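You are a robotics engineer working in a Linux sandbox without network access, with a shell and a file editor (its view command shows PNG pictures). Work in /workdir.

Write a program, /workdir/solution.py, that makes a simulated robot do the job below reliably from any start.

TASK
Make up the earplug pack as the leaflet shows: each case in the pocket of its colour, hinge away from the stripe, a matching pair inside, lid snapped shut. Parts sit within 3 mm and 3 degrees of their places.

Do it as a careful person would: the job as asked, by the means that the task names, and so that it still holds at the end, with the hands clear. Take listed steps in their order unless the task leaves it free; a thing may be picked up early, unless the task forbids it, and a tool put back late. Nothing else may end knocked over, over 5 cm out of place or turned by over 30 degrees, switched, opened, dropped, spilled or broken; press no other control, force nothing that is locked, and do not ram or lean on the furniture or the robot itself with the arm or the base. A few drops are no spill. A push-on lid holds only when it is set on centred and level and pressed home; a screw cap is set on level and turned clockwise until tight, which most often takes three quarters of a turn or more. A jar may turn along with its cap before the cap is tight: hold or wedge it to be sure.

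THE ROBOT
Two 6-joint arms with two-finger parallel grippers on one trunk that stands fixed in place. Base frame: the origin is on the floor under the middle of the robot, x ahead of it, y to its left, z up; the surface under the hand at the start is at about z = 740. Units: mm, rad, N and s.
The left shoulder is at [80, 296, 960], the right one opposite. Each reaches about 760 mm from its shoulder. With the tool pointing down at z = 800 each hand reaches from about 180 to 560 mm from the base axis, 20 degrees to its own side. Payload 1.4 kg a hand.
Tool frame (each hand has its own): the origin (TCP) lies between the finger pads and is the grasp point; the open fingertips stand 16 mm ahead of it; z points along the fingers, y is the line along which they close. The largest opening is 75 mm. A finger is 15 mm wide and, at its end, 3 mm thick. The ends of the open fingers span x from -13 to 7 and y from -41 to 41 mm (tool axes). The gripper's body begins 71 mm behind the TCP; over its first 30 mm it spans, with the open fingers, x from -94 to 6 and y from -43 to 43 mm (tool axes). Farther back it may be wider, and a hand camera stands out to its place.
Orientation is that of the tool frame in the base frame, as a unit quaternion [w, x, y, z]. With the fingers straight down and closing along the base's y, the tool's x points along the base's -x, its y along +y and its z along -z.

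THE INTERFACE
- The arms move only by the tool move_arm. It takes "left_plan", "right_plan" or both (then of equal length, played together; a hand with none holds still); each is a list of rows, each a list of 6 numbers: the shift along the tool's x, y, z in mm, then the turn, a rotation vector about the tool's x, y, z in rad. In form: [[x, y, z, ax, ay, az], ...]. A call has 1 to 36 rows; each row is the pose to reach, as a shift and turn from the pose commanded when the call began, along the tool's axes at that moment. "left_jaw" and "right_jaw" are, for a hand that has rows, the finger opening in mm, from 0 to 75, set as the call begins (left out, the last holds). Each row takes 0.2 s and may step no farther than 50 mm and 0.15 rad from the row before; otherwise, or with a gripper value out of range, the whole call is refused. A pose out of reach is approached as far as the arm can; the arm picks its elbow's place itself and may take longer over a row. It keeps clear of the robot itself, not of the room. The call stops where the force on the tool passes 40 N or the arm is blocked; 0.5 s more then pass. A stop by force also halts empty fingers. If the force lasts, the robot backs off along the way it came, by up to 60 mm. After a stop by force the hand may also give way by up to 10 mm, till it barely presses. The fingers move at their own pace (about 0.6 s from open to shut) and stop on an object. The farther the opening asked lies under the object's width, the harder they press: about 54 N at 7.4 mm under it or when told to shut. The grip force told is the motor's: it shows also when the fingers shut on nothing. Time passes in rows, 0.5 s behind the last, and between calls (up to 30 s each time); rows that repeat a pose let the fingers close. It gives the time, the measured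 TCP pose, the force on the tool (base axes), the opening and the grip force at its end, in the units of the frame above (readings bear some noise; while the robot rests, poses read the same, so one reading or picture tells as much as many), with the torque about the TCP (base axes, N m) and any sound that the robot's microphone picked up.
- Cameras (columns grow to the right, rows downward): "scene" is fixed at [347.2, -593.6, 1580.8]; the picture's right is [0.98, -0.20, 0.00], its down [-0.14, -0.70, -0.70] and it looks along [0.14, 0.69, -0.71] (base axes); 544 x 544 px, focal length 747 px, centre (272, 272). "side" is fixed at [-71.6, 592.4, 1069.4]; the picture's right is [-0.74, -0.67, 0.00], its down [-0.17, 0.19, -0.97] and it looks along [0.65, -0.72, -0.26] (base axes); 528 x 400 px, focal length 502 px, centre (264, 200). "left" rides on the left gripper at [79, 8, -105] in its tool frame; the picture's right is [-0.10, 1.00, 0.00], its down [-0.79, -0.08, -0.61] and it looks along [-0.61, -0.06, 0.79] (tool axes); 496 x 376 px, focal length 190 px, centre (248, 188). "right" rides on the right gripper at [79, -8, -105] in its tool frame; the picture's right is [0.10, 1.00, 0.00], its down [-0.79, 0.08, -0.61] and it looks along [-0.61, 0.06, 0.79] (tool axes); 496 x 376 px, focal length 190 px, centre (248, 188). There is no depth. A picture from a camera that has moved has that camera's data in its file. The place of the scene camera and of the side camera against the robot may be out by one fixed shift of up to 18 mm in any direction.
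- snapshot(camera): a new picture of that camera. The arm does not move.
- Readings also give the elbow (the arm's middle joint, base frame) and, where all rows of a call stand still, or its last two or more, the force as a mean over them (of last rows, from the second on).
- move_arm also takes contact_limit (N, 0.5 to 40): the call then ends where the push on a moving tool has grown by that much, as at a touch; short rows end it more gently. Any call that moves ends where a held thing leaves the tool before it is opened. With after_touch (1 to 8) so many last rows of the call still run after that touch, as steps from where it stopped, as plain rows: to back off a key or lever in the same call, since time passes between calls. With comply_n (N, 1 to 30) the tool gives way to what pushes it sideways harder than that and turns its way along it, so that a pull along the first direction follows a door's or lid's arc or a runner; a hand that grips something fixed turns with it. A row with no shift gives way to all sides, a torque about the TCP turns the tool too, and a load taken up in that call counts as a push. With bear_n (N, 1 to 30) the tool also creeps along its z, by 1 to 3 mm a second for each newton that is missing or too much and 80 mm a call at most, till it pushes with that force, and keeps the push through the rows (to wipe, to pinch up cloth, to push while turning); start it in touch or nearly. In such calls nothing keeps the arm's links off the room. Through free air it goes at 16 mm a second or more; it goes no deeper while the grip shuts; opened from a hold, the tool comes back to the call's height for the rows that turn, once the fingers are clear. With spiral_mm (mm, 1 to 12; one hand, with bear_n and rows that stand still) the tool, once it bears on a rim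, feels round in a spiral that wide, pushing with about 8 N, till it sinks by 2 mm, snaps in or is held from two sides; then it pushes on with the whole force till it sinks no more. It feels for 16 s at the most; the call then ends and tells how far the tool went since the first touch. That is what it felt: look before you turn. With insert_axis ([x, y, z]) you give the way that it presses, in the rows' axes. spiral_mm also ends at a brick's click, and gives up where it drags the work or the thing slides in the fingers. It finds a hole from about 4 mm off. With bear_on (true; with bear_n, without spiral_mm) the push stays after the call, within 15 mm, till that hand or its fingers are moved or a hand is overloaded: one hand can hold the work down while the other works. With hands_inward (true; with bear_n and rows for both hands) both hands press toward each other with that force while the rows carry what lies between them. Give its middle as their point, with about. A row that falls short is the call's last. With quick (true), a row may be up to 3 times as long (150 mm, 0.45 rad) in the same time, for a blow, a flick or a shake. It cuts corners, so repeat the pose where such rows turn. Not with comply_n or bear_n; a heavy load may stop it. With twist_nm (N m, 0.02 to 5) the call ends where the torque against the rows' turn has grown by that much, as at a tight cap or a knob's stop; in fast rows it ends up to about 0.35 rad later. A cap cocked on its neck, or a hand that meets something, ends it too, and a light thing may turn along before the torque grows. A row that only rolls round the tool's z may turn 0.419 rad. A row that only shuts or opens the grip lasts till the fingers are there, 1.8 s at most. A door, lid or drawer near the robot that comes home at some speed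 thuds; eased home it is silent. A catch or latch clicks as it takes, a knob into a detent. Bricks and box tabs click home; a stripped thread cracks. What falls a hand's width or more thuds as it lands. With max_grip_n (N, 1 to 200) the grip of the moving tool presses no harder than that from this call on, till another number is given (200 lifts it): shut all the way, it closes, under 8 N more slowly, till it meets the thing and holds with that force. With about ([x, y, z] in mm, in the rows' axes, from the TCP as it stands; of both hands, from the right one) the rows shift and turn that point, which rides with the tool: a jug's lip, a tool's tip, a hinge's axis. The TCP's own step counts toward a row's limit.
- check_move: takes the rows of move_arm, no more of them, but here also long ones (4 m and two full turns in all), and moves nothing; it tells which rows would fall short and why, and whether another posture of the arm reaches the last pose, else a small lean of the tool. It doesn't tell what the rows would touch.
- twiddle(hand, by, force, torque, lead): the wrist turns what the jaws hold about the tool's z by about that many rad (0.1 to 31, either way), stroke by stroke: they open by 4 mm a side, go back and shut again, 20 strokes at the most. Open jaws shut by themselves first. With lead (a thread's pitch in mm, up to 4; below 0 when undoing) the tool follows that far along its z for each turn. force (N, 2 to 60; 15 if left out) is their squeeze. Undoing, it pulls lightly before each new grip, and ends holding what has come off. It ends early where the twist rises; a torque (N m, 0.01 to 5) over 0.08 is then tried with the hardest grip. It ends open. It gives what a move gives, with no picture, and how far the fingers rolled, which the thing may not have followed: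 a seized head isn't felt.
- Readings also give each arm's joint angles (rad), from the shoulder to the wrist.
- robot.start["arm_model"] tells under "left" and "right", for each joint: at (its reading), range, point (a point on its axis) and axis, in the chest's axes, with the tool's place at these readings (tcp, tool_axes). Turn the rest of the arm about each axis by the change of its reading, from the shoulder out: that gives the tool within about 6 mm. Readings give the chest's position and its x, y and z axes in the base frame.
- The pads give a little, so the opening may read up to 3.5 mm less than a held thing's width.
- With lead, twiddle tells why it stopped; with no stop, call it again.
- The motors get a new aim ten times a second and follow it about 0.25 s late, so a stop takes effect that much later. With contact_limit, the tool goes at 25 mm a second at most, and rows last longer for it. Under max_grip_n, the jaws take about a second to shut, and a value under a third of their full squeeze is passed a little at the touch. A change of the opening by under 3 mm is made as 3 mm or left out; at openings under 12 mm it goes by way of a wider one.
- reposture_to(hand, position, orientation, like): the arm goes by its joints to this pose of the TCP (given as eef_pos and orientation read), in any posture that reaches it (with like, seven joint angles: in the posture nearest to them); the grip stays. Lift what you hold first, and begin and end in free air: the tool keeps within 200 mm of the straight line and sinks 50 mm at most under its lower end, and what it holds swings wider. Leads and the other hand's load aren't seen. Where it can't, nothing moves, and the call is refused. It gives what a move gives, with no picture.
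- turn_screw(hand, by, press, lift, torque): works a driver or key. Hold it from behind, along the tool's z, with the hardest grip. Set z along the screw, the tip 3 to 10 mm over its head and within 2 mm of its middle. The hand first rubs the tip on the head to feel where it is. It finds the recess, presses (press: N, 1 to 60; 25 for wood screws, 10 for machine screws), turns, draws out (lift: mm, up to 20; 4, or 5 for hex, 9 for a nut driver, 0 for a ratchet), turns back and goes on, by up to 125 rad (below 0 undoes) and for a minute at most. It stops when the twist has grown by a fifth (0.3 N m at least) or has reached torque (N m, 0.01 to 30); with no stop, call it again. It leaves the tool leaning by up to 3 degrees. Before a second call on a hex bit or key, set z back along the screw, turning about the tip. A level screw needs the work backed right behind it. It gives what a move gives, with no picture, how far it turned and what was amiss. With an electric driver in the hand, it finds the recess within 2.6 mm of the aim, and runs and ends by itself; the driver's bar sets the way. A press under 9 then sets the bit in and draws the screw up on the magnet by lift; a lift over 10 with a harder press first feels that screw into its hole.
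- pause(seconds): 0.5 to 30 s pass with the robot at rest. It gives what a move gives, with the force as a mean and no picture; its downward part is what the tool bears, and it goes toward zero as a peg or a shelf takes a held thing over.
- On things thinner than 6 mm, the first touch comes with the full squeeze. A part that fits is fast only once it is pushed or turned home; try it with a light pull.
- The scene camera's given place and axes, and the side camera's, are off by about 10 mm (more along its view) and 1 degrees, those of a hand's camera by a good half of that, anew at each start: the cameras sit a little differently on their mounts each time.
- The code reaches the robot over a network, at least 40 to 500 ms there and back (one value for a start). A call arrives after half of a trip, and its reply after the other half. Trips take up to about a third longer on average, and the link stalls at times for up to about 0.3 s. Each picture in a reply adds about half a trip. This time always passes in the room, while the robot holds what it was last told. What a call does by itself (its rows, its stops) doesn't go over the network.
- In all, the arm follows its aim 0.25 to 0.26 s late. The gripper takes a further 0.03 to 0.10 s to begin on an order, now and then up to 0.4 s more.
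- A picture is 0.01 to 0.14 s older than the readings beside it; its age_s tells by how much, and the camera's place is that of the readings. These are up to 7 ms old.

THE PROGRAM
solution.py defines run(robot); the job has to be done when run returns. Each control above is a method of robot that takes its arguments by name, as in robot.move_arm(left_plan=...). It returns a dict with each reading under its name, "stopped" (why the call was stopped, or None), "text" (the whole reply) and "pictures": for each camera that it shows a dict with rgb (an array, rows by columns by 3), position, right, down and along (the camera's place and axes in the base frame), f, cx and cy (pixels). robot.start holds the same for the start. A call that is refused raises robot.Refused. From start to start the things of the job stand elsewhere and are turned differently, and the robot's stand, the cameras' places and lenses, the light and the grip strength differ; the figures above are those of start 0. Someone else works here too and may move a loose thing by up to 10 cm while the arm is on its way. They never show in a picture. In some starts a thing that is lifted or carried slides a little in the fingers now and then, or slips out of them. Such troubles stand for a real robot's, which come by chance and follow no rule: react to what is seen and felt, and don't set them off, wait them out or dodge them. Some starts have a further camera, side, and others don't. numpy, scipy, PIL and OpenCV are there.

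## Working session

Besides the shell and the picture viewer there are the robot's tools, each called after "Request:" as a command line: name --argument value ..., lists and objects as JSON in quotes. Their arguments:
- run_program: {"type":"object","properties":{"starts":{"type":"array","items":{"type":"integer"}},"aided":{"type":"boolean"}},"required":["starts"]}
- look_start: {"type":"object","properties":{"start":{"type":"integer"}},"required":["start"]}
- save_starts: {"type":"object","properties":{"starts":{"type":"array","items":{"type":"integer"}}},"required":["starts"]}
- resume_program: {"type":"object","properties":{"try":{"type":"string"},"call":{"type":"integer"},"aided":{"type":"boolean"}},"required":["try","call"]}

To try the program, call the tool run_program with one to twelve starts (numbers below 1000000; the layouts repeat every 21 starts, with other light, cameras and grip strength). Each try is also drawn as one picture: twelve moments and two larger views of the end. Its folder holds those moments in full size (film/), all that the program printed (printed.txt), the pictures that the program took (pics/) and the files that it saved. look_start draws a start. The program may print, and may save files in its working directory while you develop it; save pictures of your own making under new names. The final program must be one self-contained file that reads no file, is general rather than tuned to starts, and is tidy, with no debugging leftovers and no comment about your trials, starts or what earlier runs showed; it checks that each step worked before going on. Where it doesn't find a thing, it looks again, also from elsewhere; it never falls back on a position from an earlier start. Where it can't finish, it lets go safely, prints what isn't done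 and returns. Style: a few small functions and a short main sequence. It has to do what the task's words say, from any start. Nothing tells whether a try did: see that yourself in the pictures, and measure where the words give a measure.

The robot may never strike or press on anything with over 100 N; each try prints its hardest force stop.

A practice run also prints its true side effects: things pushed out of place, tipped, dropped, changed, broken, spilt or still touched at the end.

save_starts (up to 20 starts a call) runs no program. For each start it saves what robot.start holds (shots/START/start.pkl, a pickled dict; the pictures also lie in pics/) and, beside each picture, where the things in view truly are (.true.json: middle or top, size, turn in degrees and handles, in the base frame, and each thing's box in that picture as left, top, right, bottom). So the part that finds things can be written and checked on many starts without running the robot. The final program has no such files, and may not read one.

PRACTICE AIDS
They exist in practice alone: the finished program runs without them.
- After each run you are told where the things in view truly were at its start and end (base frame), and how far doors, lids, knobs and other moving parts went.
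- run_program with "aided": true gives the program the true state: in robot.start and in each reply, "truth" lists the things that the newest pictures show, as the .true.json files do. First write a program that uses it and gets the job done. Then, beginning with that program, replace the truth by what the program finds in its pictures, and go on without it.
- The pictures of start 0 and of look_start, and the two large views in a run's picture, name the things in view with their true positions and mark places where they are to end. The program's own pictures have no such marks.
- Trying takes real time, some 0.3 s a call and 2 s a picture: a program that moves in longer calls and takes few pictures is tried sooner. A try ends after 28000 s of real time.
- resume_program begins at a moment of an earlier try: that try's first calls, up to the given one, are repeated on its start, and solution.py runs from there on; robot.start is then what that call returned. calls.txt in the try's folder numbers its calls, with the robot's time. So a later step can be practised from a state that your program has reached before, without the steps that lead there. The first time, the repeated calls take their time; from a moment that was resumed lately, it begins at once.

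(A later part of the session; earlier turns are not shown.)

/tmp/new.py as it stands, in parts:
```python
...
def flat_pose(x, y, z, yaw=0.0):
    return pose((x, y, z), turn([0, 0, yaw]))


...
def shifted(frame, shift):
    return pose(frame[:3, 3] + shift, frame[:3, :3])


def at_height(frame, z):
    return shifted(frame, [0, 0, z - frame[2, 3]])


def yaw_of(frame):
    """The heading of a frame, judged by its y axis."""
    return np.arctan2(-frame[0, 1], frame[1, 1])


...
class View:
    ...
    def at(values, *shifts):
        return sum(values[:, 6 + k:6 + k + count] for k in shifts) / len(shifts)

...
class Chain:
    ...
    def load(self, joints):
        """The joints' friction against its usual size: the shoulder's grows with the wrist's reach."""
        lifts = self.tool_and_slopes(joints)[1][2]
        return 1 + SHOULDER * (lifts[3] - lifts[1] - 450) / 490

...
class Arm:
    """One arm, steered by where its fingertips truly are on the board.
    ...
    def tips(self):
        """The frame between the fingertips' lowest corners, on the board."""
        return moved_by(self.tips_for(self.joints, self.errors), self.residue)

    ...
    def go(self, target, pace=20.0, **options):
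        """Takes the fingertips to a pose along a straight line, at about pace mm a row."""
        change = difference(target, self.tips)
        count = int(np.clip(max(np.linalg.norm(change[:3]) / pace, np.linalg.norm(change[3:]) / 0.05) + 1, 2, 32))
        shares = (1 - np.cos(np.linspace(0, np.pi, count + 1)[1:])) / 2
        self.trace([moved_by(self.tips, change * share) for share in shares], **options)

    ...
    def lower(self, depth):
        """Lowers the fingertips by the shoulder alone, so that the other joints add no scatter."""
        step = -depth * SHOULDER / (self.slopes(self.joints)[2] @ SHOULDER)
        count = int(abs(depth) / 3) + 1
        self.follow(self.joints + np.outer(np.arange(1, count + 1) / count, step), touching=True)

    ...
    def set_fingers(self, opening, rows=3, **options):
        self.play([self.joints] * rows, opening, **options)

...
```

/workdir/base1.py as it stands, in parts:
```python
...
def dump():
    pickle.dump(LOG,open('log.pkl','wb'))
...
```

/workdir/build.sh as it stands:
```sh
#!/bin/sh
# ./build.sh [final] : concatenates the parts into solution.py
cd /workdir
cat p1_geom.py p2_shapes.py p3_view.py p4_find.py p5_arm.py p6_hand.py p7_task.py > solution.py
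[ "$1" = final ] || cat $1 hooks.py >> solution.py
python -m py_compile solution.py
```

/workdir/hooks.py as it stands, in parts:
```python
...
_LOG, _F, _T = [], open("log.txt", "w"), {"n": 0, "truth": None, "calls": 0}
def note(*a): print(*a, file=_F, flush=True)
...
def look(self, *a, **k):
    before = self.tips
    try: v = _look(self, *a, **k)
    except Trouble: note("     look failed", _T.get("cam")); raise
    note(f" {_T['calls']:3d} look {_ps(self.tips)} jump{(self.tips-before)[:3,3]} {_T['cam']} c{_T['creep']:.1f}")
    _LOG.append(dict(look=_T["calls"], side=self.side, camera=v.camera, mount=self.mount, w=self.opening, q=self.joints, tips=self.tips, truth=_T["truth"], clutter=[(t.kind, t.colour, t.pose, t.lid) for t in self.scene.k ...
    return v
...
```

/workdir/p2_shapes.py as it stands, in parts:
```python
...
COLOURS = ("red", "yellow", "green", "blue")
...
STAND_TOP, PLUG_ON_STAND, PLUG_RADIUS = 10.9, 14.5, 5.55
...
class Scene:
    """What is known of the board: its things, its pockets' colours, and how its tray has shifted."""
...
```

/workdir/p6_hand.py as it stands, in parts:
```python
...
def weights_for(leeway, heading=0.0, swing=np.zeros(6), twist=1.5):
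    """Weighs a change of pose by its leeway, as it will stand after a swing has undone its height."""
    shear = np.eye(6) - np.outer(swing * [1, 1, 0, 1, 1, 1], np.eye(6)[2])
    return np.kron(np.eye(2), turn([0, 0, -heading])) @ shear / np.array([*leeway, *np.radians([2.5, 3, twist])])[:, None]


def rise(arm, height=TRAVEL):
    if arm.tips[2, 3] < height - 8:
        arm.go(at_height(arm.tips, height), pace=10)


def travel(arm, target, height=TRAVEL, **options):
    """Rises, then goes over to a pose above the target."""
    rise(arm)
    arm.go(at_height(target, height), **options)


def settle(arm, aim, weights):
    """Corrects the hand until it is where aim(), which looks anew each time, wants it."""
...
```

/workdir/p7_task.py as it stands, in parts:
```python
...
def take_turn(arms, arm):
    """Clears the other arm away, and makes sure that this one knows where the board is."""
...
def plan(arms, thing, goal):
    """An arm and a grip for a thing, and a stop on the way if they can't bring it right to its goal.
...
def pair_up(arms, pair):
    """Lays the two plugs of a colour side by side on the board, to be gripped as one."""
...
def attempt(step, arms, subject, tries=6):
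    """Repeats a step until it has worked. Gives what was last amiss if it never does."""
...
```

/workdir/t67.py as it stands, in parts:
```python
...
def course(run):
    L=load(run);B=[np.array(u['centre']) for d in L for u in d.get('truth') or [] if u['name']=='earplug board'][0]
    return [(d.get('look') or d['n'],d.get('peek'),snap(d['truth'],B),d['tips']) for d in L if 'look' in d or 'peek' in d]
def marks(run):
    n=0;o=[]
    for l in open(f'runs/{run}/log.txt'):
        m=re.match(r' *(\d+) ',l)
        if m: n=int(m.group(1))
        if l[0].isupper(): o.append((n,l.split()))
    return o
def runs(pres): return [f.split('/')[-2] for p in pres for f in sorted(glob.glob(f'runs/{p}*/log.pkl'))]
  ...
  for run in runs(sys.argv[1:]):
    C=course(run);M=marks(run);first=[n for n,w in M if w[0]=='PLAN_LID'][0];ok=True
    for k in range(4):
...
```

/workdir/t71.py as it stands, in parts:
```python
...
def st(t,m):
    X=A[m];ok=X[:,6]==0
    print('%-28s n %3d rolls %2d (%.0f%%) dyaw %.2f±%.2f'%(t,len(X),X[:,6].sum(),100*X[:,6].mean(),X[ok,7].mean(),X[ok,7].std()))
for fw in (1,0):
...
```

```bash
cd /workdir && cat > t79.py <<'E'
from t67 import *
from collections import Counter,defaultdict
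R=[]
for run in runs(sys.argv[1:]):
    try: C=course(run);M=marks(run);first=[n for n,w in M if w[0]=='PLAN_LID'][0]
    except Exception as e: continue
    L=load(run)
    for k in range(4):
        try:
            n0,w=[(n,w) for n,w in M if w[0]=='LET_GO' and w[2:4]==[COLOURS[k],'pair']][-1]
            b=[s for n,_,s,t in C if n<=first and k in s][-1];e=[s for n,_,s,t in C if k in s][-1]
        except IndexError: continue
        if (b[k][:,3]>15).any(): continue
        ever=any((s[k][:,3]>15).any() for n,_,s,t in C if n>first and k in s)
        tp=[t for n,_,s,t in C if n<=n0][-1]
        wd=[d['w'] for d in L if d.get('n')==n0+1 and 'w' in d];w0=[d['w'] for d in L if d.get('look')==n0]
        R.append((ever,k,w[1]=='left',*b[k][:,3],b[k][0,0]-b[k][1,0],b[k][0,1]-b[k][1,1],*b[k][:,2],b[k][:,1].mean()-b['c',k][1],tp[2,3],np.degrees(tp[2,1]),*b['c',k][:2],w0[0],wd[0],int(run[-4:])))
R=np.array(R,float);names='rolled k left tiltL tiltR dx gap yawL yawR ymid z roll cx cy w0 w1'.split()
for i,nm in enumerate(names): print(nm,*['%.2f±%.2f'%(R[R[:,0]==r,i].mean(),R[R[:,0]==r,i].std()) for r in (0,1)],'corr %.2f'%np.corrcoef(R[:,0],R[:,i])[0,1])
print(len(R),R[:,0].mean())
for nm in ('dx','gap','yawL','yawR','k','tiltL','tiltR'):
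    i=names.index(nm);print(nm,[(v,int((R[:,i]==v).sum()),round(R[R[:,i]==v,0].mean(),2)) for v in sorted(set(R[:,i].tolist()))])
print([(int(s)%10000,''.join(str(int(x)) for x in R[R[:,-1]==s,0])) for s in sorted(set(R[:,-1]))])
E
python t79.py 046 049 052 055
```

```text
rolled 0.00±0.00 1.00±0.00 corr 1.00
k 1.40±1.14 1.67±1.08 corr 0.12
left 0.74±0.44 0.67±0.47 corr -0.08
tiltL 0.00±0.00 0.00±0.00 corr nan
tiltR 0.00±0.00 0.00±0.00 corr nan
dx 0.09±1.30 0.27±1.01 corr 0.07
gap 11.72±0.89 11.55±0.50 corr -0.10
yawL -0.42±1.19 -0.63±0.63 corr -0.10
yawR -0.38±1.06 -0.78±0.58 corr -0.20
ymid 0.22±0.71 0.80±0.68 corr 0.37
z 16.49±0.52 16.46±0.48 corr -0.02
roll 0.03±0.28 0.02±0.20 corr -0.01
cx -0.81±0.85 -0.69±0.91 corr 0.06
cy 0.37±0.75 0.21±0.57 corr -0.10
w0 21.78±0.18 21.81±0.17 corr 0.06
w1 24.80±0.25 24.80±0.17 corr -0.01
139 0.35251798561151076
dx [(-3.0, 2, np.float64(0.0)), (-2.0, 11, np.float64(0.18)), (-1.0, 28, np.float64(0.36)), (0.0, 39, np.float64(0.36)), (1.0, 42, np.float64(0.45)), (2.0, 16, np.float64(0.25)), (3.0, 1, np.float64(0.0))]
gap [(11.0, 63, np.float64(0.35)), (12.0, 65, np.float64(0.42)), (13.0, 9, np.float64(0.0)), (14.0, 1, np.float64(0.0)), (17.0, 1, np.float64(0.0))]
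yawL [(-4.0, 1, np.float64(0.0)), (-3.0, 1, np.float64(0.0)), (-2.0, 6, np.float64(0.5)), (-1.0, 70, np.float64(0.37)), (0.0, 48, np.float64(0.4)), (1.0, 11, np.float64(0.09)), (2.0, 1, np.float64(0.0)), (7.0, 1, np.float64(0.0))]
yawR [(-2.0, 10, np.float64(0.2)), (-1.0, 76, np.float64(0.47)), (0.0, 37, np.float64(0.24)), (1.0, 10, np.float64(0.2)), (2.0, 4, np.float64(0.0)), (3.0, 2, np.float64(0.0))]
k [(0.0, 35, np.float64(0.26)), (1.0, 36, np.float64(0.33)), (2.0, 32, np.float64(0.44)), (3.0, 36, np.float64(0.39))]
tiltL [(0.0, 139, np.float64(0.35))]
tiltR [(0.0, 139, np.float64(0.35))]
[(1061, '001'), (1062, '100'), (1063, '1101'), (1064, '0000'), (1065, '001'), (1066, '0101'), (1067, '0010'), (1068, '0000'), (1069, '0000'), (1070, '0010'), (1081, '001'), (1082, '00'), (1084, '00'), (1085, '000'), (1086, '00'), (1087, '00'), (1089, '00'), (1090, '00'), (1107, '011'), (1108, '0010'), (1109, '1001'), (1110, '0000'), (1111, '00'), (1112, '010'), (1113, '0010'), (1114, '0110'), (1115, '0'), (1116, '0010'), (1117, '011'), (1118, '0110'), (1119, '0000'), (1120, '1111'), (1121, '000'), (1122, '1011'), (1123, '1101'), (1124, '1110'), (1125, '0110'), (1126, '0001'), (1127, '111'), (1128, '1011'), (1129, '100'), (1130, '010')]
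numpy/lib/_function_base_impl.py:3065: RuntimeWarning: invalid value encountered in divide
  c /= stddev[:, None]
numpy/lib/_function_base_impl.py:3066: RuntimeWarning: invalid value encountered in divide
  c /= stddev[None, :]
```

```bash
cd /workdir && cat > t80.py <<'E'
from t67 import *
from collections import Counter,defaultdict
R=[]
for run in runs(sys.argv[1:]):
    try: C=course(run);M=marks(run);first=[n for n,w in M if w[0]=='PLAN_LID'][0]
    except Exception as e: continue
    for k in range(4):
        try: b=[s for n,_,s,t in C if n<=first and k in s][-1]
        except IndexError: continue
        after=[s[k] for n,_,s,t in C if n>first and k in s]
        if not after: continue
        for j in (0,1):
            ev=[a for a in after if abs(a[j,3]-b[k][j,3])>15]
            R.append((run[:3]>'044',j,b[k][j,1]-b['c',k][1],b[k][0,1]-b[k][1,1],b[k][j,3]>15,len(ev)>0,np.sign(ev[0][j,1]-b[k][j,1]) if ev else 0,b[k][j,0]-b['c',k][0]))
R=np.array(R,float)
for pair in (0,1):
  for j in (0,1):
    for pre in (0,1):
      S=R[(R[:,0]==pair)&(R[:,1]==j)&(R[:,4]==pre)]
      print('pairs' if pair else 'singles','LR'[j],'prerolled' if pre else '',' '.join(f"{v:.0f}:{int((S[S[:,2]==v,6]>0).sum())}+{int((S[S[:,2]==v,6]<0).sum())}-/{(S[:,2]==v).sum()}" for v in sorted(set(S[:,2]))))
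S=R[(R[:,0]==1)&(R[:,1]==1)&(R[:,4]==0)&(R[:,2]>-5.6)]
print('x',' '.join(f"{v:.0f}:{int(S[S[:,7]==v,5].sum())}/{(S[:,7]==v).sum()}" for v in sorted(set(S[:,7]))))
E
python t80.py 025 035 038 045 046 049 052 055; cat c2.py | head -20
```

```text
singles L  5:0+0-/1 6:0+0-/7 7:0+1-/13 8:0+2-/32 9:0+3-/21 10:0+0-/4
singles L prerolled 2:0+0-/1 3:1+0-/6 4:0+0-/4 5:0+0-/3 6:1+0-/1
singles R  -10:0+0-/4 -9:0+0-/25 -8:0+0-/26 -7:0+0-/30 -6:0+1-/6 -5:0+0-/1
singles R prerolled -3:0+0-/1
pairs L  4:0+0-/1 5:4+0-/23 6:1+0-/76 7:0+1-/46 8:0+0-/7 9:0+0-/2 10:0+0-/1
pairs L prerolled 5:0+0-/1 6:0+0-/5 7:0+0-/6 8:0+0-/1 9:0+1-/1 10:0+0-/1
pairs R  -10:0+0-/1 -8:0+0-/1 -7:0+0-/12 -6:0+5-/49 -5:0+31-/69 -4:0+12-/22
pairs R prerolled -10:0+0-/2 -9:2+0-/6 -7:0+0-/1 -6:0+0-/4 -5:0+1-/4
x -3:0/1 -2:6/11 -1:14/26 0:15/26 1:7/19 2:1/6 3:0/2
"""crop around a board point: python c2.py RUN n:x:y[,n:x:y] [half=..] [s=..]"""
from show import *
def cropat(run,n,p,half=(50,40),s=5,g=.7,L=None):
    v,d=getview(run,n,L)
    c=v.pixels(np.array(p,float));c=np.clip(c,half,np.array([496,376])-half).astype(int)
    im=draw(v,[],s=s,g=g)[s*(c[1]-half[1]):s*(c[1]+half[1]),s*(c[0]-half[0]):s*(c[0]+half[0])].copy()
    cv2.putText(im,str(n),(3,14),0,.5,(255,255,255));return im
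if __name__=='__main__':
    a=sys.argv;o={k:eval(v) for k,v in (x.split('=') for x in a[3:])};n=o.pop('n',3);L=load(a[1])
    cv2.imwrite('v/a.png',grid([cropat(a[1],int(k.split(':')[0]),[float(k.split(':')[1]),float(k.split(':')[2]),12],L=L,**o) for k in a[2].split(',')],n))
```

```bash
cd /workdir && cat e23.py; cat t64.py; ls runs | cut -c1-3 | uniq -c | tr '\n' ' '; python t64.py 043 2>&1 | tail -20; python t64.py 044 2>&1 | tail -20; python t67.py 045 2>&1 | head -20
```

```text
# drop tests on the bare board: singles and pairs, with a relaxed grip
SINGLE = {"A": (12, -8.5, -0.8, 10.3, 10, 14), "B": (12, -8.5, -0.8, 10.3, 1, 14), "C": (12, -8.5, -0.8, 10.3, 3, 14), "D": (0, -3, -0.8, 10.0, 1, 14), "E": (0, -3, -0.8, 10.0, 10, 14)}
PAIR = {"P": (0, -3, -0.8, 9.8, 10, 24.8), "Q": (0, -3, -0.8, 9.8, 2, 25.1), "R": (0, -3, -0.8, 8.3, 2, 25.1), "S": (8, -8, -0.8, 9.8, 2, 25.1), "T": (0, -3, -0.8, 5.0, 10, 24.8)}
def true_plugs(n):
    T = _T["truth"]; b = _T["board"]
    us = sorted((u for u in T if u["name"] == "silicone plug"), key=lambda u: np.linalg.norm((u["centre"] - b)[:2] - [-40, 0]))[:n]
    return np.array(sorted([[*(u["centre"] - b), u["yaw"] + 90, u["tilt"]] for u in us], key=lambda r: -r[1]))
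def run(robot):
    scene = Scene(); arms = [Arm(robot, "left", scene), Arm(robot, "right", scene)]
    for arm in arms: attempt(survey, arms, arm)
    arm = nearest_first(arms, (0, 0, 0))[0]; take_turn(arms, arm)
    plugs = sorted((t for t in scene.things if t.kind == "plug"), key=lambda t: abs(t.pose[1, 3] - 60 * arm.sign))[:3]
    G = replace(GRIPS["plug"], pose=pose((-3, 0, -0.8), hand_axes(np.radians(28)))); rows = []
    carry(arm, plugs[0], G, None, flat_pose(-40, 0, 5.5))
    series(arm, plugs[:1], rows, 20)
    carry(arm, plugs[0], G, None, flat_pose(-35, -84 * arm.sign, 5.5))
    for plug, y in zip(plugs[1:], (9.3, -9.3)): carry(arm, plug, G, None, flat_pose(-40, y, 5.5))
    series(arm, plugs[1:], rows, 25)
def series(arm, plugs, rows, COUNT):
    scene = arm.scene; n = len(plugs); S = SINGLE if n == 1 else PAIR; names = list(S); vy = 0
    for k in range(COUNT):
        name = names[k % len(names)]; nose, gx, gz, height, relax, release = S[name]
        try:
            arm.look(); t = true_plugs(n)
            if n == 1: sight(arm.look(), plugs[0], scene); where = plugs[0].pose
            else: where = flat_pose(*t[:, :2].mean(0), 5.5, np.radians(np.clip(t[:, 3], -6, 6).mean()))
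            hold = pose((gx, 0, gz), hand_axes(np.radians(28)))
            travel(arm, where @ hold, 25, opening=21 if n == 1 else 38); arm.look()
            arm.go(shifted(where @ hold, [0, 0, 1]), pace=8)
            settle(arm, lambda: (arm.look(), where @ hold)[1], weights_for((1.8, 1.2, 0.7), yaw_of(arm.tips)))
            zg = arm.tips[2, 3] - 5.5
            arm.set_fingers(0, rows=6, max_grip_n=10); w0 = arm.opening
            target = at_height(flat_pose(-40, 0, 0) @ pose(axes=turn([0, np.radians(nose), 0])) @ hold, height)
            arm.lower(-8); arm.go(shifted(target, [0, 0, 10]), pace=8); arm.look(); h = true_plugs(n); hy = yaw_of(arm.tips)
            for _ in range(3):
                arm.lower(arm.tips[2, 3] - height); arm.look()
                if arm.tips[2, 3] < height + 0.9: break
            if relax < 10: arm.set_fingers(0, max_grip_n=relax); arm.look()
            a = true_plugs(n); tips = arm.tips; w = arm.opening; g = arm.reading[arm.side + "_grip_force"]
            arm.set_fingers(release); w2 = arm.opening; arm.lower(-10); rise(arm, 40)
            view = arm.look(); b = true_plugs(n)
            if n == 1: plugs[0].pose = flat_pose(*b[0, :2], PLUG_RADIUS); sight(view, plugs[0], scene); vy = yaw_of(plugs[0].pose)
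            else:
                for p, r in zip(plugs, b): p.pose = flat_pose(*r[:2], PLUG_RADIUS)
            rows.append(dict(name=name, tips=tips, zg=zg, w=(w0, w, w2), g=g, h=h, hy=hy, a=a, b=b, vy=vy))
        except Trouble as e:
            note("TROUBLE", name, e); rows.append(dict(name=name, bad=str(e))); arm.set_fingers(30); rise(arm)
        pickle.dump(rows, open("drops.pkl", "wb"))
import pickle,glob,sys,numpy as np
np.set_printoptions(precision=1,suppress=True,linewidth=200)
R=sum((pickle.load(open(f,'rb')) for r in sys.argv[1:] for f in glob.glob(f'runs/{r}*/drops.pkl')),[])
for n in sorted({r['name'] for r in R}):
    S=[r for r in R if r['name']==n and 'bad' not in r];bad=[r['bad'][:40] for r in R if r['name']==n and 'bad' in r]
    if not S: print(n,bad);continue
    a=np.array([r['a'] for r in S]);b=np.array([r['b'] for r in S]);d=b-a;z=np.array([r['tips'][2,3] for r in S])
    hy=np.degrees([np.arctan2(-r['tips'][0,1],r['tips'][1,1]) for r in S])[:,None];vy=np.degrees([r['vy'] for r in S])[:,None]
    g=(np.abs(b[...,3])<20)&(np.abs(a[...,3])<20);ms=lambda v:'%.1f±%.1f'%(np.mean(v),np.std(v))
    print(n,len(S),'z',ms(z),'pz',ms(a[...,2]),'w',np.mean([r['w'] for r in S],0),'g %.1f'%np.mean([r['g'] for r in S]),'held',ms((a[...,3]-hy)[g]),'end',ms((b[...,3]-hy)[g]),'dyaw',ms(d[...,3][g]),g.sum(),'vis',ms(vy-hy) if a.shape[1]==1 else '','dx',ms(d[...,0]),'dy',*[ms(d[:,j,1]) for j in range(a.shape[1])],'rolls',(np.abs(d[...,1])>2.5).sum(),len(bad),set(bad) or '')
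      1 003       1 004       2 005       2 006       2 007       1 008       2 009       3 010       1 011       1 012       1 013       1 014       1 015       6 016       4 017       1 018       1 019       1 020       6 021      10 022       1 023       1 024      12 025       1 026       2 027       1 028       1 029       1 030       1 031       1 032       1 033       1 034      12 035       4 036       4 037      12 038       4 039       1 040       1 041      10 042       1 043       4 044       1 045      10 046      10 047      12 048      10 049       8 050       6 051      12 052       1 053       1 054      12 055 P 1 z 10.0±0.0 pz 11.0±0.0 w [21.8 21.8 25. ] g 8.1 held -0.0±0.0 end 1.0±1.0 dyaw 1.0±1.0 2 vis  dx -0.5±0.5 dy 1.0±0.0 0.0±0.0 rolls 0 0 
Q 1 z 9.1±0.0 pz 10.0±0.0 w [21.8 22.1 24.6] g 6.2 held -0.2±0.0 end -0.2±0.0 dyaw 0.0±0.0 2 vis  dx -0.5±0.5 dy -1.0±0.0 0.0±0.0 rolls 0 0 
R 1 z 9.3±0.0 pz 10.0±0.0 w [21.8 22.1 25.6] g 6.0 held -0.2±0.0 end 3.8±0.0 dyaw 4.0±0.0 2 vis  dx 0.0±0.0 dy -1.0±0.0 -1.0±0.0 rolls 0 0 
S 1 z 9.5±0.0 pz 9.0±0.0 w [21.8 22.1 25. ] g 5.3 held -0.3±0.5 end 0.2±0.0 dyaw 0.5±0.5 2 vis  dx -2.5±0.5 dy 0.0±0.0 0.0±0.0 rolls 0 0 
T 1 z 4.9±0.0 pz 6.0±0.0 w [21.8 21.8 24.6] g 12.8 held -1.0±0.0 end -1.0±0.0 dyaw 0.0±0.0 2 vis  dx 0.0±0.0 dy 0.0±0.0 0.0±0.0 rolls 0 0 
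A 16 z 10.1±1.2 pz 8.5±1.3 w [10.4 10.4 14.1] g 14.7 held -2.0±4.3 end 0.5±1.1 dyaw 2.5±3.7 11 vis -0.2±1.8 dx -3.1±2.3 dy 1.2±3.1 rolls 5 0 
B 16 z 9.6±1.4 pz 8.1±1.1 w [10.5 10.7 13.5] g 9.1 held -2.6±5.1 end 1.9±5.5 dyaw 4.5±6.7 13 vis 1.1±4.3 dx -2.9±1.5 dy 0.4±2.7 rolls 4 0 
C 16 z 10.0±1.3 pz 8.5±1.3 w [10.5 10.6 14.2] g 13.2 held -2.8±8.3 end 0.2±1.4 dyaw 3.1±8.6 13 vis 0.0±1.6 dx -3.4±2.1 dy -0.1±2.7 rolls 5 0 
D 16 z 10.0±0.9 pz 10.4±0.8 w [10.5 10.6 13.8] g 11.9 held -0.1±1.0 end -0.2±1.8 dyaw -0.1±2.0 13 vis -0.3±1.6 dx -1.4±1.5 dy 0.5±1.3 rolls 1 0 
E 16 z 10.3±1.0 pz 10.6±1.0 w [10.5 10.5 14.2] g 13.6 held 0.2±0.6 end 0.5±1.5 dyaw 0.3±1.5 11 vis 0.1±1.4 dx -1.2±1.9 dy -0.9±2.8 rolls 6 0 
P 19 z 9.7±0.9 pz 8.9±2.2 w [19.1 14.9 24.8] g 12.5 held -0.3±0.7 end -0.8±1.0 dyaw -0.4±0.8 25 vis  dx -0.1±0.4 dy 0.1±0.3 -0.3±0.6 rolls 0 1 {"the left hand doesn't get to its place"}
Q 20 z 10.2±1.1 pz 9.3±2.4 w [19.3 15.4 25.2] g 11.2 held -0.6±1.4 end -0.6±1.9 dyaw 0.0±2.5 25 vis  dx -0.5±1.2 dy 0.5±1.3 -0.4±1.9 rolls 4 0 
R 20 z 9.0±0.6 pz 8.2±1.7 w [18.8 14.3 25.4] g 11.5 held -0.1±0.7 end -1.3±2.1 dyaw -1.3±2.2 24 vis  dx -0.3±1.0 dy 0.1±0.6 -0.2±0.6 rolls 0 0 
S 20 z 9.4±1.1 pz 7.6±1.7 w [18.8 13.2 25.3] g 11.8 held -0.1±3.2 end -1.4±2.1 dyaw -1.4±3.5 21 vis  dx -1.2±1.5 dy 0.6±1.6 -1.0±2.4 rolls 4 0 
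T 19 z 5.3±0.7 pz 6.1±0.2 w [18.  13.8 24.8] g 12.7 held -0.3±0.9 end -0.5±0.7 dyaw -0.2±0.4 21 vis  dx -0.0±0.2 dy 0.1±0.2 -0.1±0.4 rolls 0 1 {"the left hand doesn't get to its place"}
1060 0 z16.6 r-1.2 ( 0  6.5 -1) ( 0 -5.5 -1) | (-2  6.5  1) (-2 -5.5  3) | (-2  7.5  0) (-2 -5.5  4) c [1.  0.5] [-1.   0.5] BAD
1060 1 z15.4 r-1.9 ( 1  6.5  1) ( 1 -5.5  0) | (-1  6.5 -1) (-1 -5.5  0) | ( 0 10.5  0 r45) ( 0 -6.5  2) c [1.  1.5] [-1.   1.5] 
1060 2 z15.6 r-2.4 ( 1  9.5  0) ( 0 -8.5  0 r45) | = | ( 3 10.5  0) ( 2 -3.5 -1) c [-2.   0.5] [0.  1.5] BAD
1060 3 z16.3 r 0.2 ( 0  7.5 -1 r45) (-2 -4.5 -1) | = | ( 0  8.5 -4 r45) (-2 -4.5  2) c [-1.   0.5] [-1.   1.5] BAD
release x 0.1±0.9 y [ 7.5 -6. ] [1.22 1.5 ] yaw -0.4±0.7 rolled 2 case [-0.25  0.75 -0.25] [1.3  0.43 0.83]
before lids x -0.9±1.1 y [ 7.5 -6. ] [1.22 1.5 ] yaw 0.1±1.3 rolled 2 case [-1.    0.75 -0.25] [0.71 0.43 0.83]
end x -0.1±1.8 y [ 9.25 -5.  ] [1.3  1.12] yaw 0.4±2.2 rolled 2 case [-0.75  1.25  0.  ] [0.43 0.43 0.  ]
```

```bash
cd /workdir
cat > e28.py <<'E'
# pair drops on the bare board: release order against the gap
PAIR = {"A": (10, 24.8), "B": (10, 26.2), "C": (10, 27.6), "D": (10, 29.5), "E": (20, 24.5)}
def true_plugs(at):
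    T = _T["truth"]; b = _T["board"]
    us = sorted((u for u in T if u["name"] == "silicone plug"), key=lambda u: np.linalg.norm((u["centre"] - b)[:2] - at[:2, 3]))[:2]
    return np.array(sorted([[*(u["centre"] - b), (u["yaw"] + 180) % 180 - 90, u["tilt"]] for u in us], key=lambda r: -r[1]))
def run(robot):
    scene = Scene(); arms = [Arm(robot, "left", scene), Arm(robot, "right", scene)]
    for arm in arms: attempt(survey, arms, arm)
    pair = scene.pairs["green"]; plugs = scene.plugs["green"]; rows = []; names = list(PAIR); spot = flat_pose(-40, 0, PLUG_RADIUS)
    for k in range(30):
        name = names[k % len(names)]; squeeze, release = PAIR[name]
        try:
            if pair.lost: pair_up(arms, pair)
            arm, grip, stop = plan(arms, pair, spot); take_turn(arms, arm)
            where = pair.pose; grip = replace(grip, squeeze=squeeze)
            travel(arm, where @ grip.pose, 25, opening=39); arm.look()
            arm.go(shifted(where @ grip.pose, [0, 0, 1]), pace=8)
            settle(arm, lambda: (arm.look(), where @ grip.pose)[1], weights_for(grip.leeway, yaw_of(arm.tips)))
            zg = arm.tips[2, 3] - 5.5
            arm.set_fingers(0, rows=6, max_grip_n=squeeze); w0 = arm.opening
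            target = at_height(spot @ grip.pose, 10.4)
            arm.lower(-8); arm.go(shifted(target, [0, 0, 10]), pace=8); arm.look()
            for _ in range(3):
                arm.lower(arm.tips[2, 3] - 10.6); arm.look()
                if arm.tips[2, 3] < 11.3: break
            a = true_plugs(spot); tips = arm.tips; w = arm.opening
            arm.set_fingers(release); w2 = arm.opening; arm.lower(-10); rise(arm, 40)
            view = arm.look(); b = true_plugs(spot)
            rows.append(dict(name=name, tips=tips, zg=zg, w=(w0, w, w2), g=0, a=a, b=b, vy=0))
            pair.pose = flat_pose(*b[:, :2].mean(0), PLUG_RADIUS, np.radians(np.clip(b[:, 3], -6, 6).mean()))
            pair.lost = b[0, 1] - b[1, 1] > 25 or abs(b[0, 0] - b[1, 0]) > 5 or np.abs(b[:, 3]).max() > 20
            if pair.lost:
                for p, r in zip(plugs, b): p.pose, p.lost = flat_pose(*r[:2], PLUG_RADIUS, np.radians(r[3])), False
        except Trouble as e:
            note("TROUBLE", name, e); rows.append(dict(name=name, bad=str(e))); pair.lost = True
            for arm in arms:
                if not arm.parked: arm.set_fingers(30); rise(arm)
        pickle.dump(rows, open("drops.pkl", "wb"))
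E
./build.sh e28.py
```

```text
(no output)
```

Request:
run_program --starts '[1131,1132,1133,1134]' --aided true

```text
start 1131: the program ran to its end; ended at 1118 s after 846 calls; force stops 0; side effects: none; picture: runs/056_start1131/film.png
truly, at the start (base frame, mm): tinted case middle [535.0, 245.0, 756.0], turned -90.0 degrees; silicone plug middle [438.0, -28.0, 766.0], turned -90.0 degrees; silicone plug middle [438.0, 236.0, 766.0], turned -90.0 degrees; tinted case middle [535.0, -155.0, 756.0], turned -90.0 degrees; silicone plug middle [438.0, 140.0, 766.0], turned -90.0 degrees; silicone plug middle [438.0, -124.0, 766.0], turned -90.0 degrees; tinted case middle [535.0, 315.0, 756.0], turned -90.0 degrees; silicone plug middle [438.0, 188.0, 766.0], turned -90.0 degrees; silicone plug middle [438.0, 20.0, 766.0], turned -90.0 degrees; tinted case middle [535.0, -85.0, 756.0], turned -90.0 degrees; silicone plug middle [438.0, -76.0, 766.0], turned -90.0 degrees; silicone plug middle [438.0, 284.0, 766.0], turned -90.0 degrees; earplug board middle [510.0, 80.0, 751.0], turned -90.0 degrees; red case lid middle [571.0, 245.0, 767.0], turned to 146.3 degrees (shut 0.0, open 170.0); pack tray middle [540.0, 80.0, 755.0], turned -90.0 degrees; blue case lid middle [571.0, -85.0, 767.0], turned to 146.3 degrees (shut 0.0, open 170.0)
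truly, at the end (base frame, mm): tinted case middle [535.0, 245.0, 756.0], turned -90.0 degrees; silicone plug middle [438.0, -28.0, 766.0], turned -89.0 degrees; silicone plug middle [438.0, 236.0, 766.0], turned -88.0 degrees; tinted case middle [535.0, -155.0, 756.0], turned -90.0 degrees; silicone plug middle [438.0, 140.0, 766.0], turned -89.0 degrees; silicone plug middle [438.0, -124.0, 766.0], turned -89.0 degrees; tinted case middle [535.0, 315.0, 756.0], turned -90.0 degrees; silicone plug middle [466.0, 87.0, 757.0], turned 90.0 degrees; silicone plug middle [464.0, 76.0, 757.0], turned 178.0 degrees; tinted case middle [535.0, -85.0, 756.0], turned -90.0 degrees; silicone plug middle [438.0, -76.0, 766.0], turned -89.0 degrees; silicone plug middle [438.0, 284.0, 766.0], turned -88.0 degrees; earplug board middle [510.0, 80.0, 751.0], turned -90.0 degrees; pack tray middle [540.0, 80.0, 755.0], turned -90.0 degrees; blue case lid middle [571.0, -85.0, 767.0], turned to 147.6 degrees (shut 0.0, open 170.0); red case lid middle [571.0, 245.0, 767.0], turned to 147.5 degrees (shut 0.0, open 170.0)
truly, parts that move: red case lid turns from 0 (shut) to 170 (open) degrees: 146.3 at the start, 146.3 to 147.5 on the way, 147.5 at the end; blue case lid turns from 0 (shut) to 170 (open) degrees: 146.3 at the start, 146.3 to 147.6 on the way, 147.6 at the end; green case lid turns from 0 (shut) to 170 (open) degrees: 146.3 at the start, 146.3 to 147.5 on the way, 147.5 at the end; yellow case lid turns from 0 (shut) to 170 (open) degrees: 146.3 at the start, 146.3 to 147 on the way, 147 at the end

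start 1132: the program ran to its end; ended at 1525 s after 875 calls; force stops 0; side effects: none; picture: runs/056_start1132/film.png
truly, at the start (base frame, mm): tinted case middle [535.0, 195.0, 756.0], turned -90.0 degrees; silicone plug middle [438.0, -78.0, 766.0], turned -90.0 degrees; silicone plug middle [438.0, 186.0, 766.0], turned -90.0 degrees; tinted case middle [535.0, -205.0, 756.0], turned -90.0 degrees; silicone plug middle [438.0, 90.0, 766.0], turned -90.0 degrees; silicone plug middle [438.0, -174.0, 766.0], turned -90.0 degrees; tinted case middle [535.0, 265.0, 756.0], turned -90.0 degrees; silicone plug middle [438.0, 138.0, 766.0], turned -90.0 degrees; silicone plug middle [438.0, -30.0, 766.0], turned -90.0 degrees; tinted case middle [535.0, -135.0, 756.0], turned -90.0 degrees; silicone plug middle [438.0, -126.0, 766.0], turned -90.0 degrees; silicone plug middle [438.0, 234.0, 766.0], turned -90.0 degrees; yellow pyjama top middle [480.0, -616.0, 768.0], its own corners (two of the hem, then the upper outer ends) [[417.0, -598.0, 742.0], [446.0, -685.0, 742.0], [476.0, -712.0, 741.0], [436.0, -533.0, 741.0]], the middle of its top edge [580.0, -636.0, 742.0], 20% lying open; earplug board middle [510.0, 30.0, 751.0], turned -90.0 degrees; red case lid middle [571.0, 195.0, 767.0], turned to 146.3 degrees (shut 0.0, open 170.0); green case lid middle [571.0, 265.0, 767.0], turned to 146.3 degrees (shut 0.0, open 170.0)
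truly, at the end (base frame, mm): tinted case middle [535.0, 195.0, 756.0], turned -90.0 degrees; silicone plug middle [438.0, -78.0, 766.0], turned -90.0 degrees; silicone plug middle [438.0, 186.0, 766.0], turned -90.0 degrees; tinted case middle [535.0, -205.0, 756.0], turned -90.0 degrees; silicone plug middle [438.0, 90.0, 766.0], turned -90.0 degrees; silicone plug middle [438.0, -174.0, 766.0], turned -90.0 degrees; tinted case middle [535.0, 265.0, 756.0], turned -90.0 degrees; silicone plug middle [474.0, 124.0, 757.0], turned 0.0 degrees; silicone plug middle [456.0, 21.0, 757.0], turned 8.0 degrees; tinted case middle [535.0, -135.0, 756.0], turned -90.0 degrees; silicone plug middle [438.0, -126.0, 766.0], turned -90.0 degrees; silicone plug middle [438.0, 234.0, 766.0], turned -90.0 degrees; earplug board middle [510.0, 30.0, 751.0], turned -90.0 degrees; pack tray middle [540.0, 30.0, 755.0], turned -90.0 degrees; blue case lid middle [571.0, -135.0, 767.0], turned to 148.2 degrees (shut 0.0, open 170.0); red case lid middle [571.0, 195.0, 767.0], turned to 148.2 degrees (shut 0.0, open 170.0)
truly, parts that move: red case lid turns from 0 (shut) to 170 (open) degrees: 146.3 at the start, 146.3 to 148.2 on the way, 148.2 at the end; green case lid turns from 0 (shut) to 170 (open) degrees: 146.3 at the start, 146.3 to 148.2 on the way, 148.2 at the end; yellow case lid turns from 0 (shut) to 170 (open) degrees: 146.3 at the start, 146.3 to 147.9 on the way, 147.9 at the end; blue case lid turns from 0 (shut) to 170 (open) degrees: 146.3 at the start, 146.3 to 148.2 on the way, 148.2 at the end

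start 1133: the program ran to its end; ended at 1703 s after 996 calls; force stops 0; side effects: none; picture: runs/056_start1133/film.png
truly, at the start (base frame, mm): tinted case middle [535.0, 195.0, 756.0], turned -90.0 degrees; silicone plug middle [438.0, -78.0, 766.0], turned -90.0 degrees; silicone plug middle [438.0, 186.0, 766.0], turned -90.0 degrees; tinted case middle [535.0, -205.0, 756.0], turned -90.0 degrees; silicone plug middle [438.0, 90.0, 766.0], turned -90.0 degrees; silicone plug middle [438.0, -174.0, 766.0], turned -90.0 degrees; tinted case middle [535.0, 265.0, 756.0], turned -90.0 degrees; silicone plug middle [438.0, 138.0, 766.0], turned -90.0 degrees; silicone plug middle [438.0, -30.0, 766.0], turned -90.0 degrees; tinted case middle [535.0, -135.0, 756.0], turned -90.0 degrees; silicone plug middle [438.0, -126.0, 766.0], turned -90.0 degrees; silicone plug middle [438.0, 234.0, 766.0], turned -90.0 degrees; red case lid middle [571.0, 195.0, 767.0], turned to 146.3 degrees (shut 0.0, open 170.0); green case lid middle [571.0, 265.0, 767.0], turned to 146.3 degrees (shut 0.0, open 170.0); earplug board middle [510.0, 30.0, 751.0], turned -90.0 degrees; yellow pyjama top middle [480.0, -616.0, 768.0], its own corners (two of the hem, then the upper outer ends) [[417.0, -598.0, 742.0], [446.0, -685.0, 742.0], [476.0, -712.0, 741.0], [436.0, -534.0, 741.0]], the middle of its top edge [580.0, -637.0, 742.0], 20% lying open
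truly, at the end (base frame, mm): tinted case middle [535.0, 195.0, 756.0], turned -90.0 degrees; silicone plug middle [438.0, -78.0, 766.0], turned -90.0 degrees; silicone plug middle [438.0, 186.0, 766.0], turned -90.0 degrees; tinted case middle [535.0, -205.0, 756.0], turned -90.0 degrees; silicone plug middle [438.0, 90.0, 766.0], turned -90.0 degrees; silicone plug middle [438.0, -174.0, 766.0], turned -90.0 degrees; tinted case middle [535.0, 265.0, 756.0], turned -90.0 degrees; silicone plug middle [465.0, 33.0, 757.0], turned 88.0 degrees; silicone plug middle [467.0, 21.0, 757.0], turned -178.0 degrees; tinted case middle [535.0, -135.0, 756.0], turned -90.0 degrees; silicone plug middle [438.0, -126.0, 766.0], turned -90.0 degrees; earplug board middle [510.0, 30.0, 751.0], turned -90.0 degrees; pack tray middle [540.0, 30.0, 755.0], turned -90.0 degrees; red case lid middle [571.0, 195.0, 767.0], turned to 148.2 degrees (shut 0.0, open 170.0); blue case lid middle [571.0, -135.0, 767.0], turned to 148.2 degrees (shut 0.0, open 170.0); green case lid middle [571.0, 265.0, 767.0], turned to 148.2 degrees (shut 0.0, open 170.0)
truly, parts that move: red case lid turns from 0 (shut) to 170 (open) degrees: 146.3 at the start, 146.3 to 148.2 on the way, 148.2 at the end; green case lid turns from 0 (shut) to 170 (open) degrees: 146.3 at the start, 146.3 to 148.2 on the way, 148.2 at the end; yellow case lid turns from 0 (shut) to 170 (open) degrees: 146.3 at the start, 146.3 to 148.2 on the way, 148.2 at the end; blue case lid turns from 0 (shut) to 170 (open) degrees: 146.3 at the start, 146.3 to 148.2 on the way, 148.2 at the end

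start 1134: the program ran to its end; ended at 1220 s after 819 calls; force stops 0; side effects: none; picture: runs/056_start1134/film.png
truly, at the start (base frame, mm): tinted case middle [535.0, 245.0, 756.0], turned -90.0 degrees; silicone plug middle [438.0, -28.0, 766.0], turned -90.0 degrees; silicone plug middle [438.0, 236.0, 766.0], turned -90.0 degrees; tinted case middle [535.0, -155.0, 756.0], turned -90.0 degrees; silicone plug middle [438.0, 140.0, 766.0], turned -90.0 degrees; silicone plug middle [438.0, -124.0, 766.0], turned -90.0 degrees; tinted case middle [535.0, 315.0, 756.0], turned -90.0 degrees; silicone plug middle [438.0, 188.0, 766.0], turned -90.0 degrees; silicone plug middle [438.0, 20.0, 766.0], turned -90.0 degrees; tinted case middle [535.0, -85.0, 756.0], turned -90.0 degrees; silicone plug middle [438.0, -76.0, 766.0], turned -90.0 degrees; silicone plug middle [438.0, 284.0, 766.0], turned -90.0 degrees; yellow pyjama top middle [480.0, -566.0, 768.0], its own corners (two of the hem, then the upper outer ends) [[417.0, -548.0, 742.0], [446.0, -635.0, 742.0], [476.0, -662.0, 741.0], [436.0, -484.0, 741.0]], the middle of its top edge [580.0, -587.0, 742.0], 20% lying open; red case lid middle [571.0, 245.0, 767.0], turned to 146.3 degrees (shut 0.0, open 170.0); green case lid middle [571.0, 315.0, 767.0], turned to 146.3 degrees (shut 0.0, open 170.0); earplug board middle [510.0, 80.0, 751.0], turned -90.0 degrees
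truly, at the end (base frame, mm): tinted case middle [535.0, 245.0, 756.0], turned -90.0 degrees; silicone plug middle [438.0, -28.0, 766.0], turned -90.0 degrees; silicone plug middle [438.0, 236.0, 766.0], turned -90.0 degrees; tinted case middle [535.0, -155.0, 756.0], turned -90.0 degrees; silicone plug middle [438.0, 140.0, 766.0], turned -90.0 degrees; silicone plug middle [438.0, -124.0, 766.0], turned -89.0 degrees; tinted case middle [535.0, 315.0, 756.0], turned -90.0 degrees; silicone plug middle [467.0, 88.0, 757.0], turned -89.0 degrees; silicone plug middle [468.0, 76.0, 757.0], turned 91.0 degrees; tinted case middle [535.0, -85.0, 756.0], turned -90.0 degrees; silicone plug middle [438.0, -76.0, 766.0], turned -90.0 degrees; silicone plug middle [438.0, 284.0, 766.0], turned -90.0 degrees; earplug board middle [510.0, 80.0, 751.0], turned -90.0 degrees; pack tray middle [540.0, 80.0, 755.0], turned -90.0 degrees; blue case lid middle [571.0, -85.0, 767.0], turned to 148.3 degrees (shut 0.0, open 170.0); red case lid middle [571.0, 245.0, 767.0], turned to 148.2 degrees (shut 0.0, open 170.0)
truly, parts that move: red case lid turns from 0 (shut) to 170 (open) degrees: 146.3 at the start, 146.3 to 148.2 on the way, 148.2 at the end; green case lid turns from 0 (shut) to 170 (open) degrees: 146.3 at the start, 146.3 to 148.2 on the way, 148.2 at the end; yellow case lid turns from 0 (shut) to 170 (open) degrees: 146.3 at the start, 146.3 to 148.2 on the way, 148.2 at the end; blue case lid turns from 0 (shut) to 170 (open) degrees: 146.3 at the start, 146.3 to 148.3 on the way, 148.3 at the end
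```

```bash
cd /workdir; cat > t81.py <<'E'
import pickle,glob,sys,numpy as np
np.set_printoptions(precision=1,suppress=True,linewidth=200)
R=sum(([dict(r,run=f[-14:-10]) for r in pickle.load(open(f,'rb'))] for r in sys.argv[1:] for f in sorted(glob.glob(f'runs/{r}*/drops.pkl'))),[])
ms=lambda v:'%.1f±%.1f'%(np.mean(v),np.std(v))
for n in sorted({r['name'] for r in R}):
    S=[r for r in R if r['name']==n and 'bad' not in r and r['w'][1]>20];bad=[r['bad'][:40] for r in R if r['name']==n and 'bad' in r]
    a=np.array([r['a'] for r in S]);b=np.array([r['b'] for r in S]);d=b-a
    print(n,len(S),'w',np.mean([r['w'] for r in S],0),'gap',ms(b[:,0,1]-b[:,1,1]),'mid',ms(d[:,:,1].mean(1)),'dyaw',ms(d[:,0,3]),ms(d[:,1,3]),'dx',ms(d[...,0]),'rolled',(np.abs(d[...,4])>15).sum(0),len(bad))
    print('   gaps',' '.join('|'+r['run']+': '*1+f"{r['b'][0,1]-r['b'][1,1]:.0f}" if i==0 or r['run']!=S[i-1]['run'] else f"{r['b'][0,1]-r['b'][1,1]:.0f}" for i,r in enumerate(S)))
E
python t81.py 056
```

```text
A 19 w [21.8 21.8 24.8] gap 11.7±0.8 mid 0.1±0.5 dyaw -6.1±25.4 -9.1±32.2 dx -0.6±1.3 rolled [0 0] 5
   gaps |1131: 12 11 11 11 13 12 |1132: 12 11 11 13 12 |1133: 12 11 11 13 |1134: 13 11 11 11
B 18 w [21.8 21.8 26. ] gap 14.1±2.1 mid -0.4±1.5 dyaw -4.4±14.4 -11.7±44.0 dx -0.9±1.5 rolled [2 5] 6
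   gaps |1131: 12 12 12 18 16 |1132: 12 16 16 16 |1133: 15 12 12 11 |1134: 14 16 12 14 17
C 17 w [21.7 21.7 27.7] gap 14.5±3.4 mid -0.4±2.2 dyaw 1.1±18.4 2.0±4.4 dx -0.5±0.7 rolled [ 4 10] 7
   gaps |1131: 16 11 12 17 13 13 |1132: 16 22 |1133: 12 16 11 12 22 |1134: 16 15 11 12
D 21 w [21.9 21.8 29.7] gap 14.1±3.0 mid -0.2±1.4 dyaw 1.1±24.4 -3.2±49.6 dx -0.3±0.7 rolled [4 6] 3
   gaps |1131: 11 12 11 12 13 21 |1132: 12 16 17 14 |1133: 16 12 16 16 21 |1134: 12 11 11 12 14 17
E 18 w [21.5 21.4 24.4] gap 11.9±0.7 mid 0.1±0.5 dyaw -1.3±2.8 1.2±22.0 dx -0.2±0.8 rolled [0 0] 6
   gaps |1131: 12 12 13 13 12 11 |1132: 11 12 |1133: 12 12 11 13 12 |1134: 12 13 11 11 12
```

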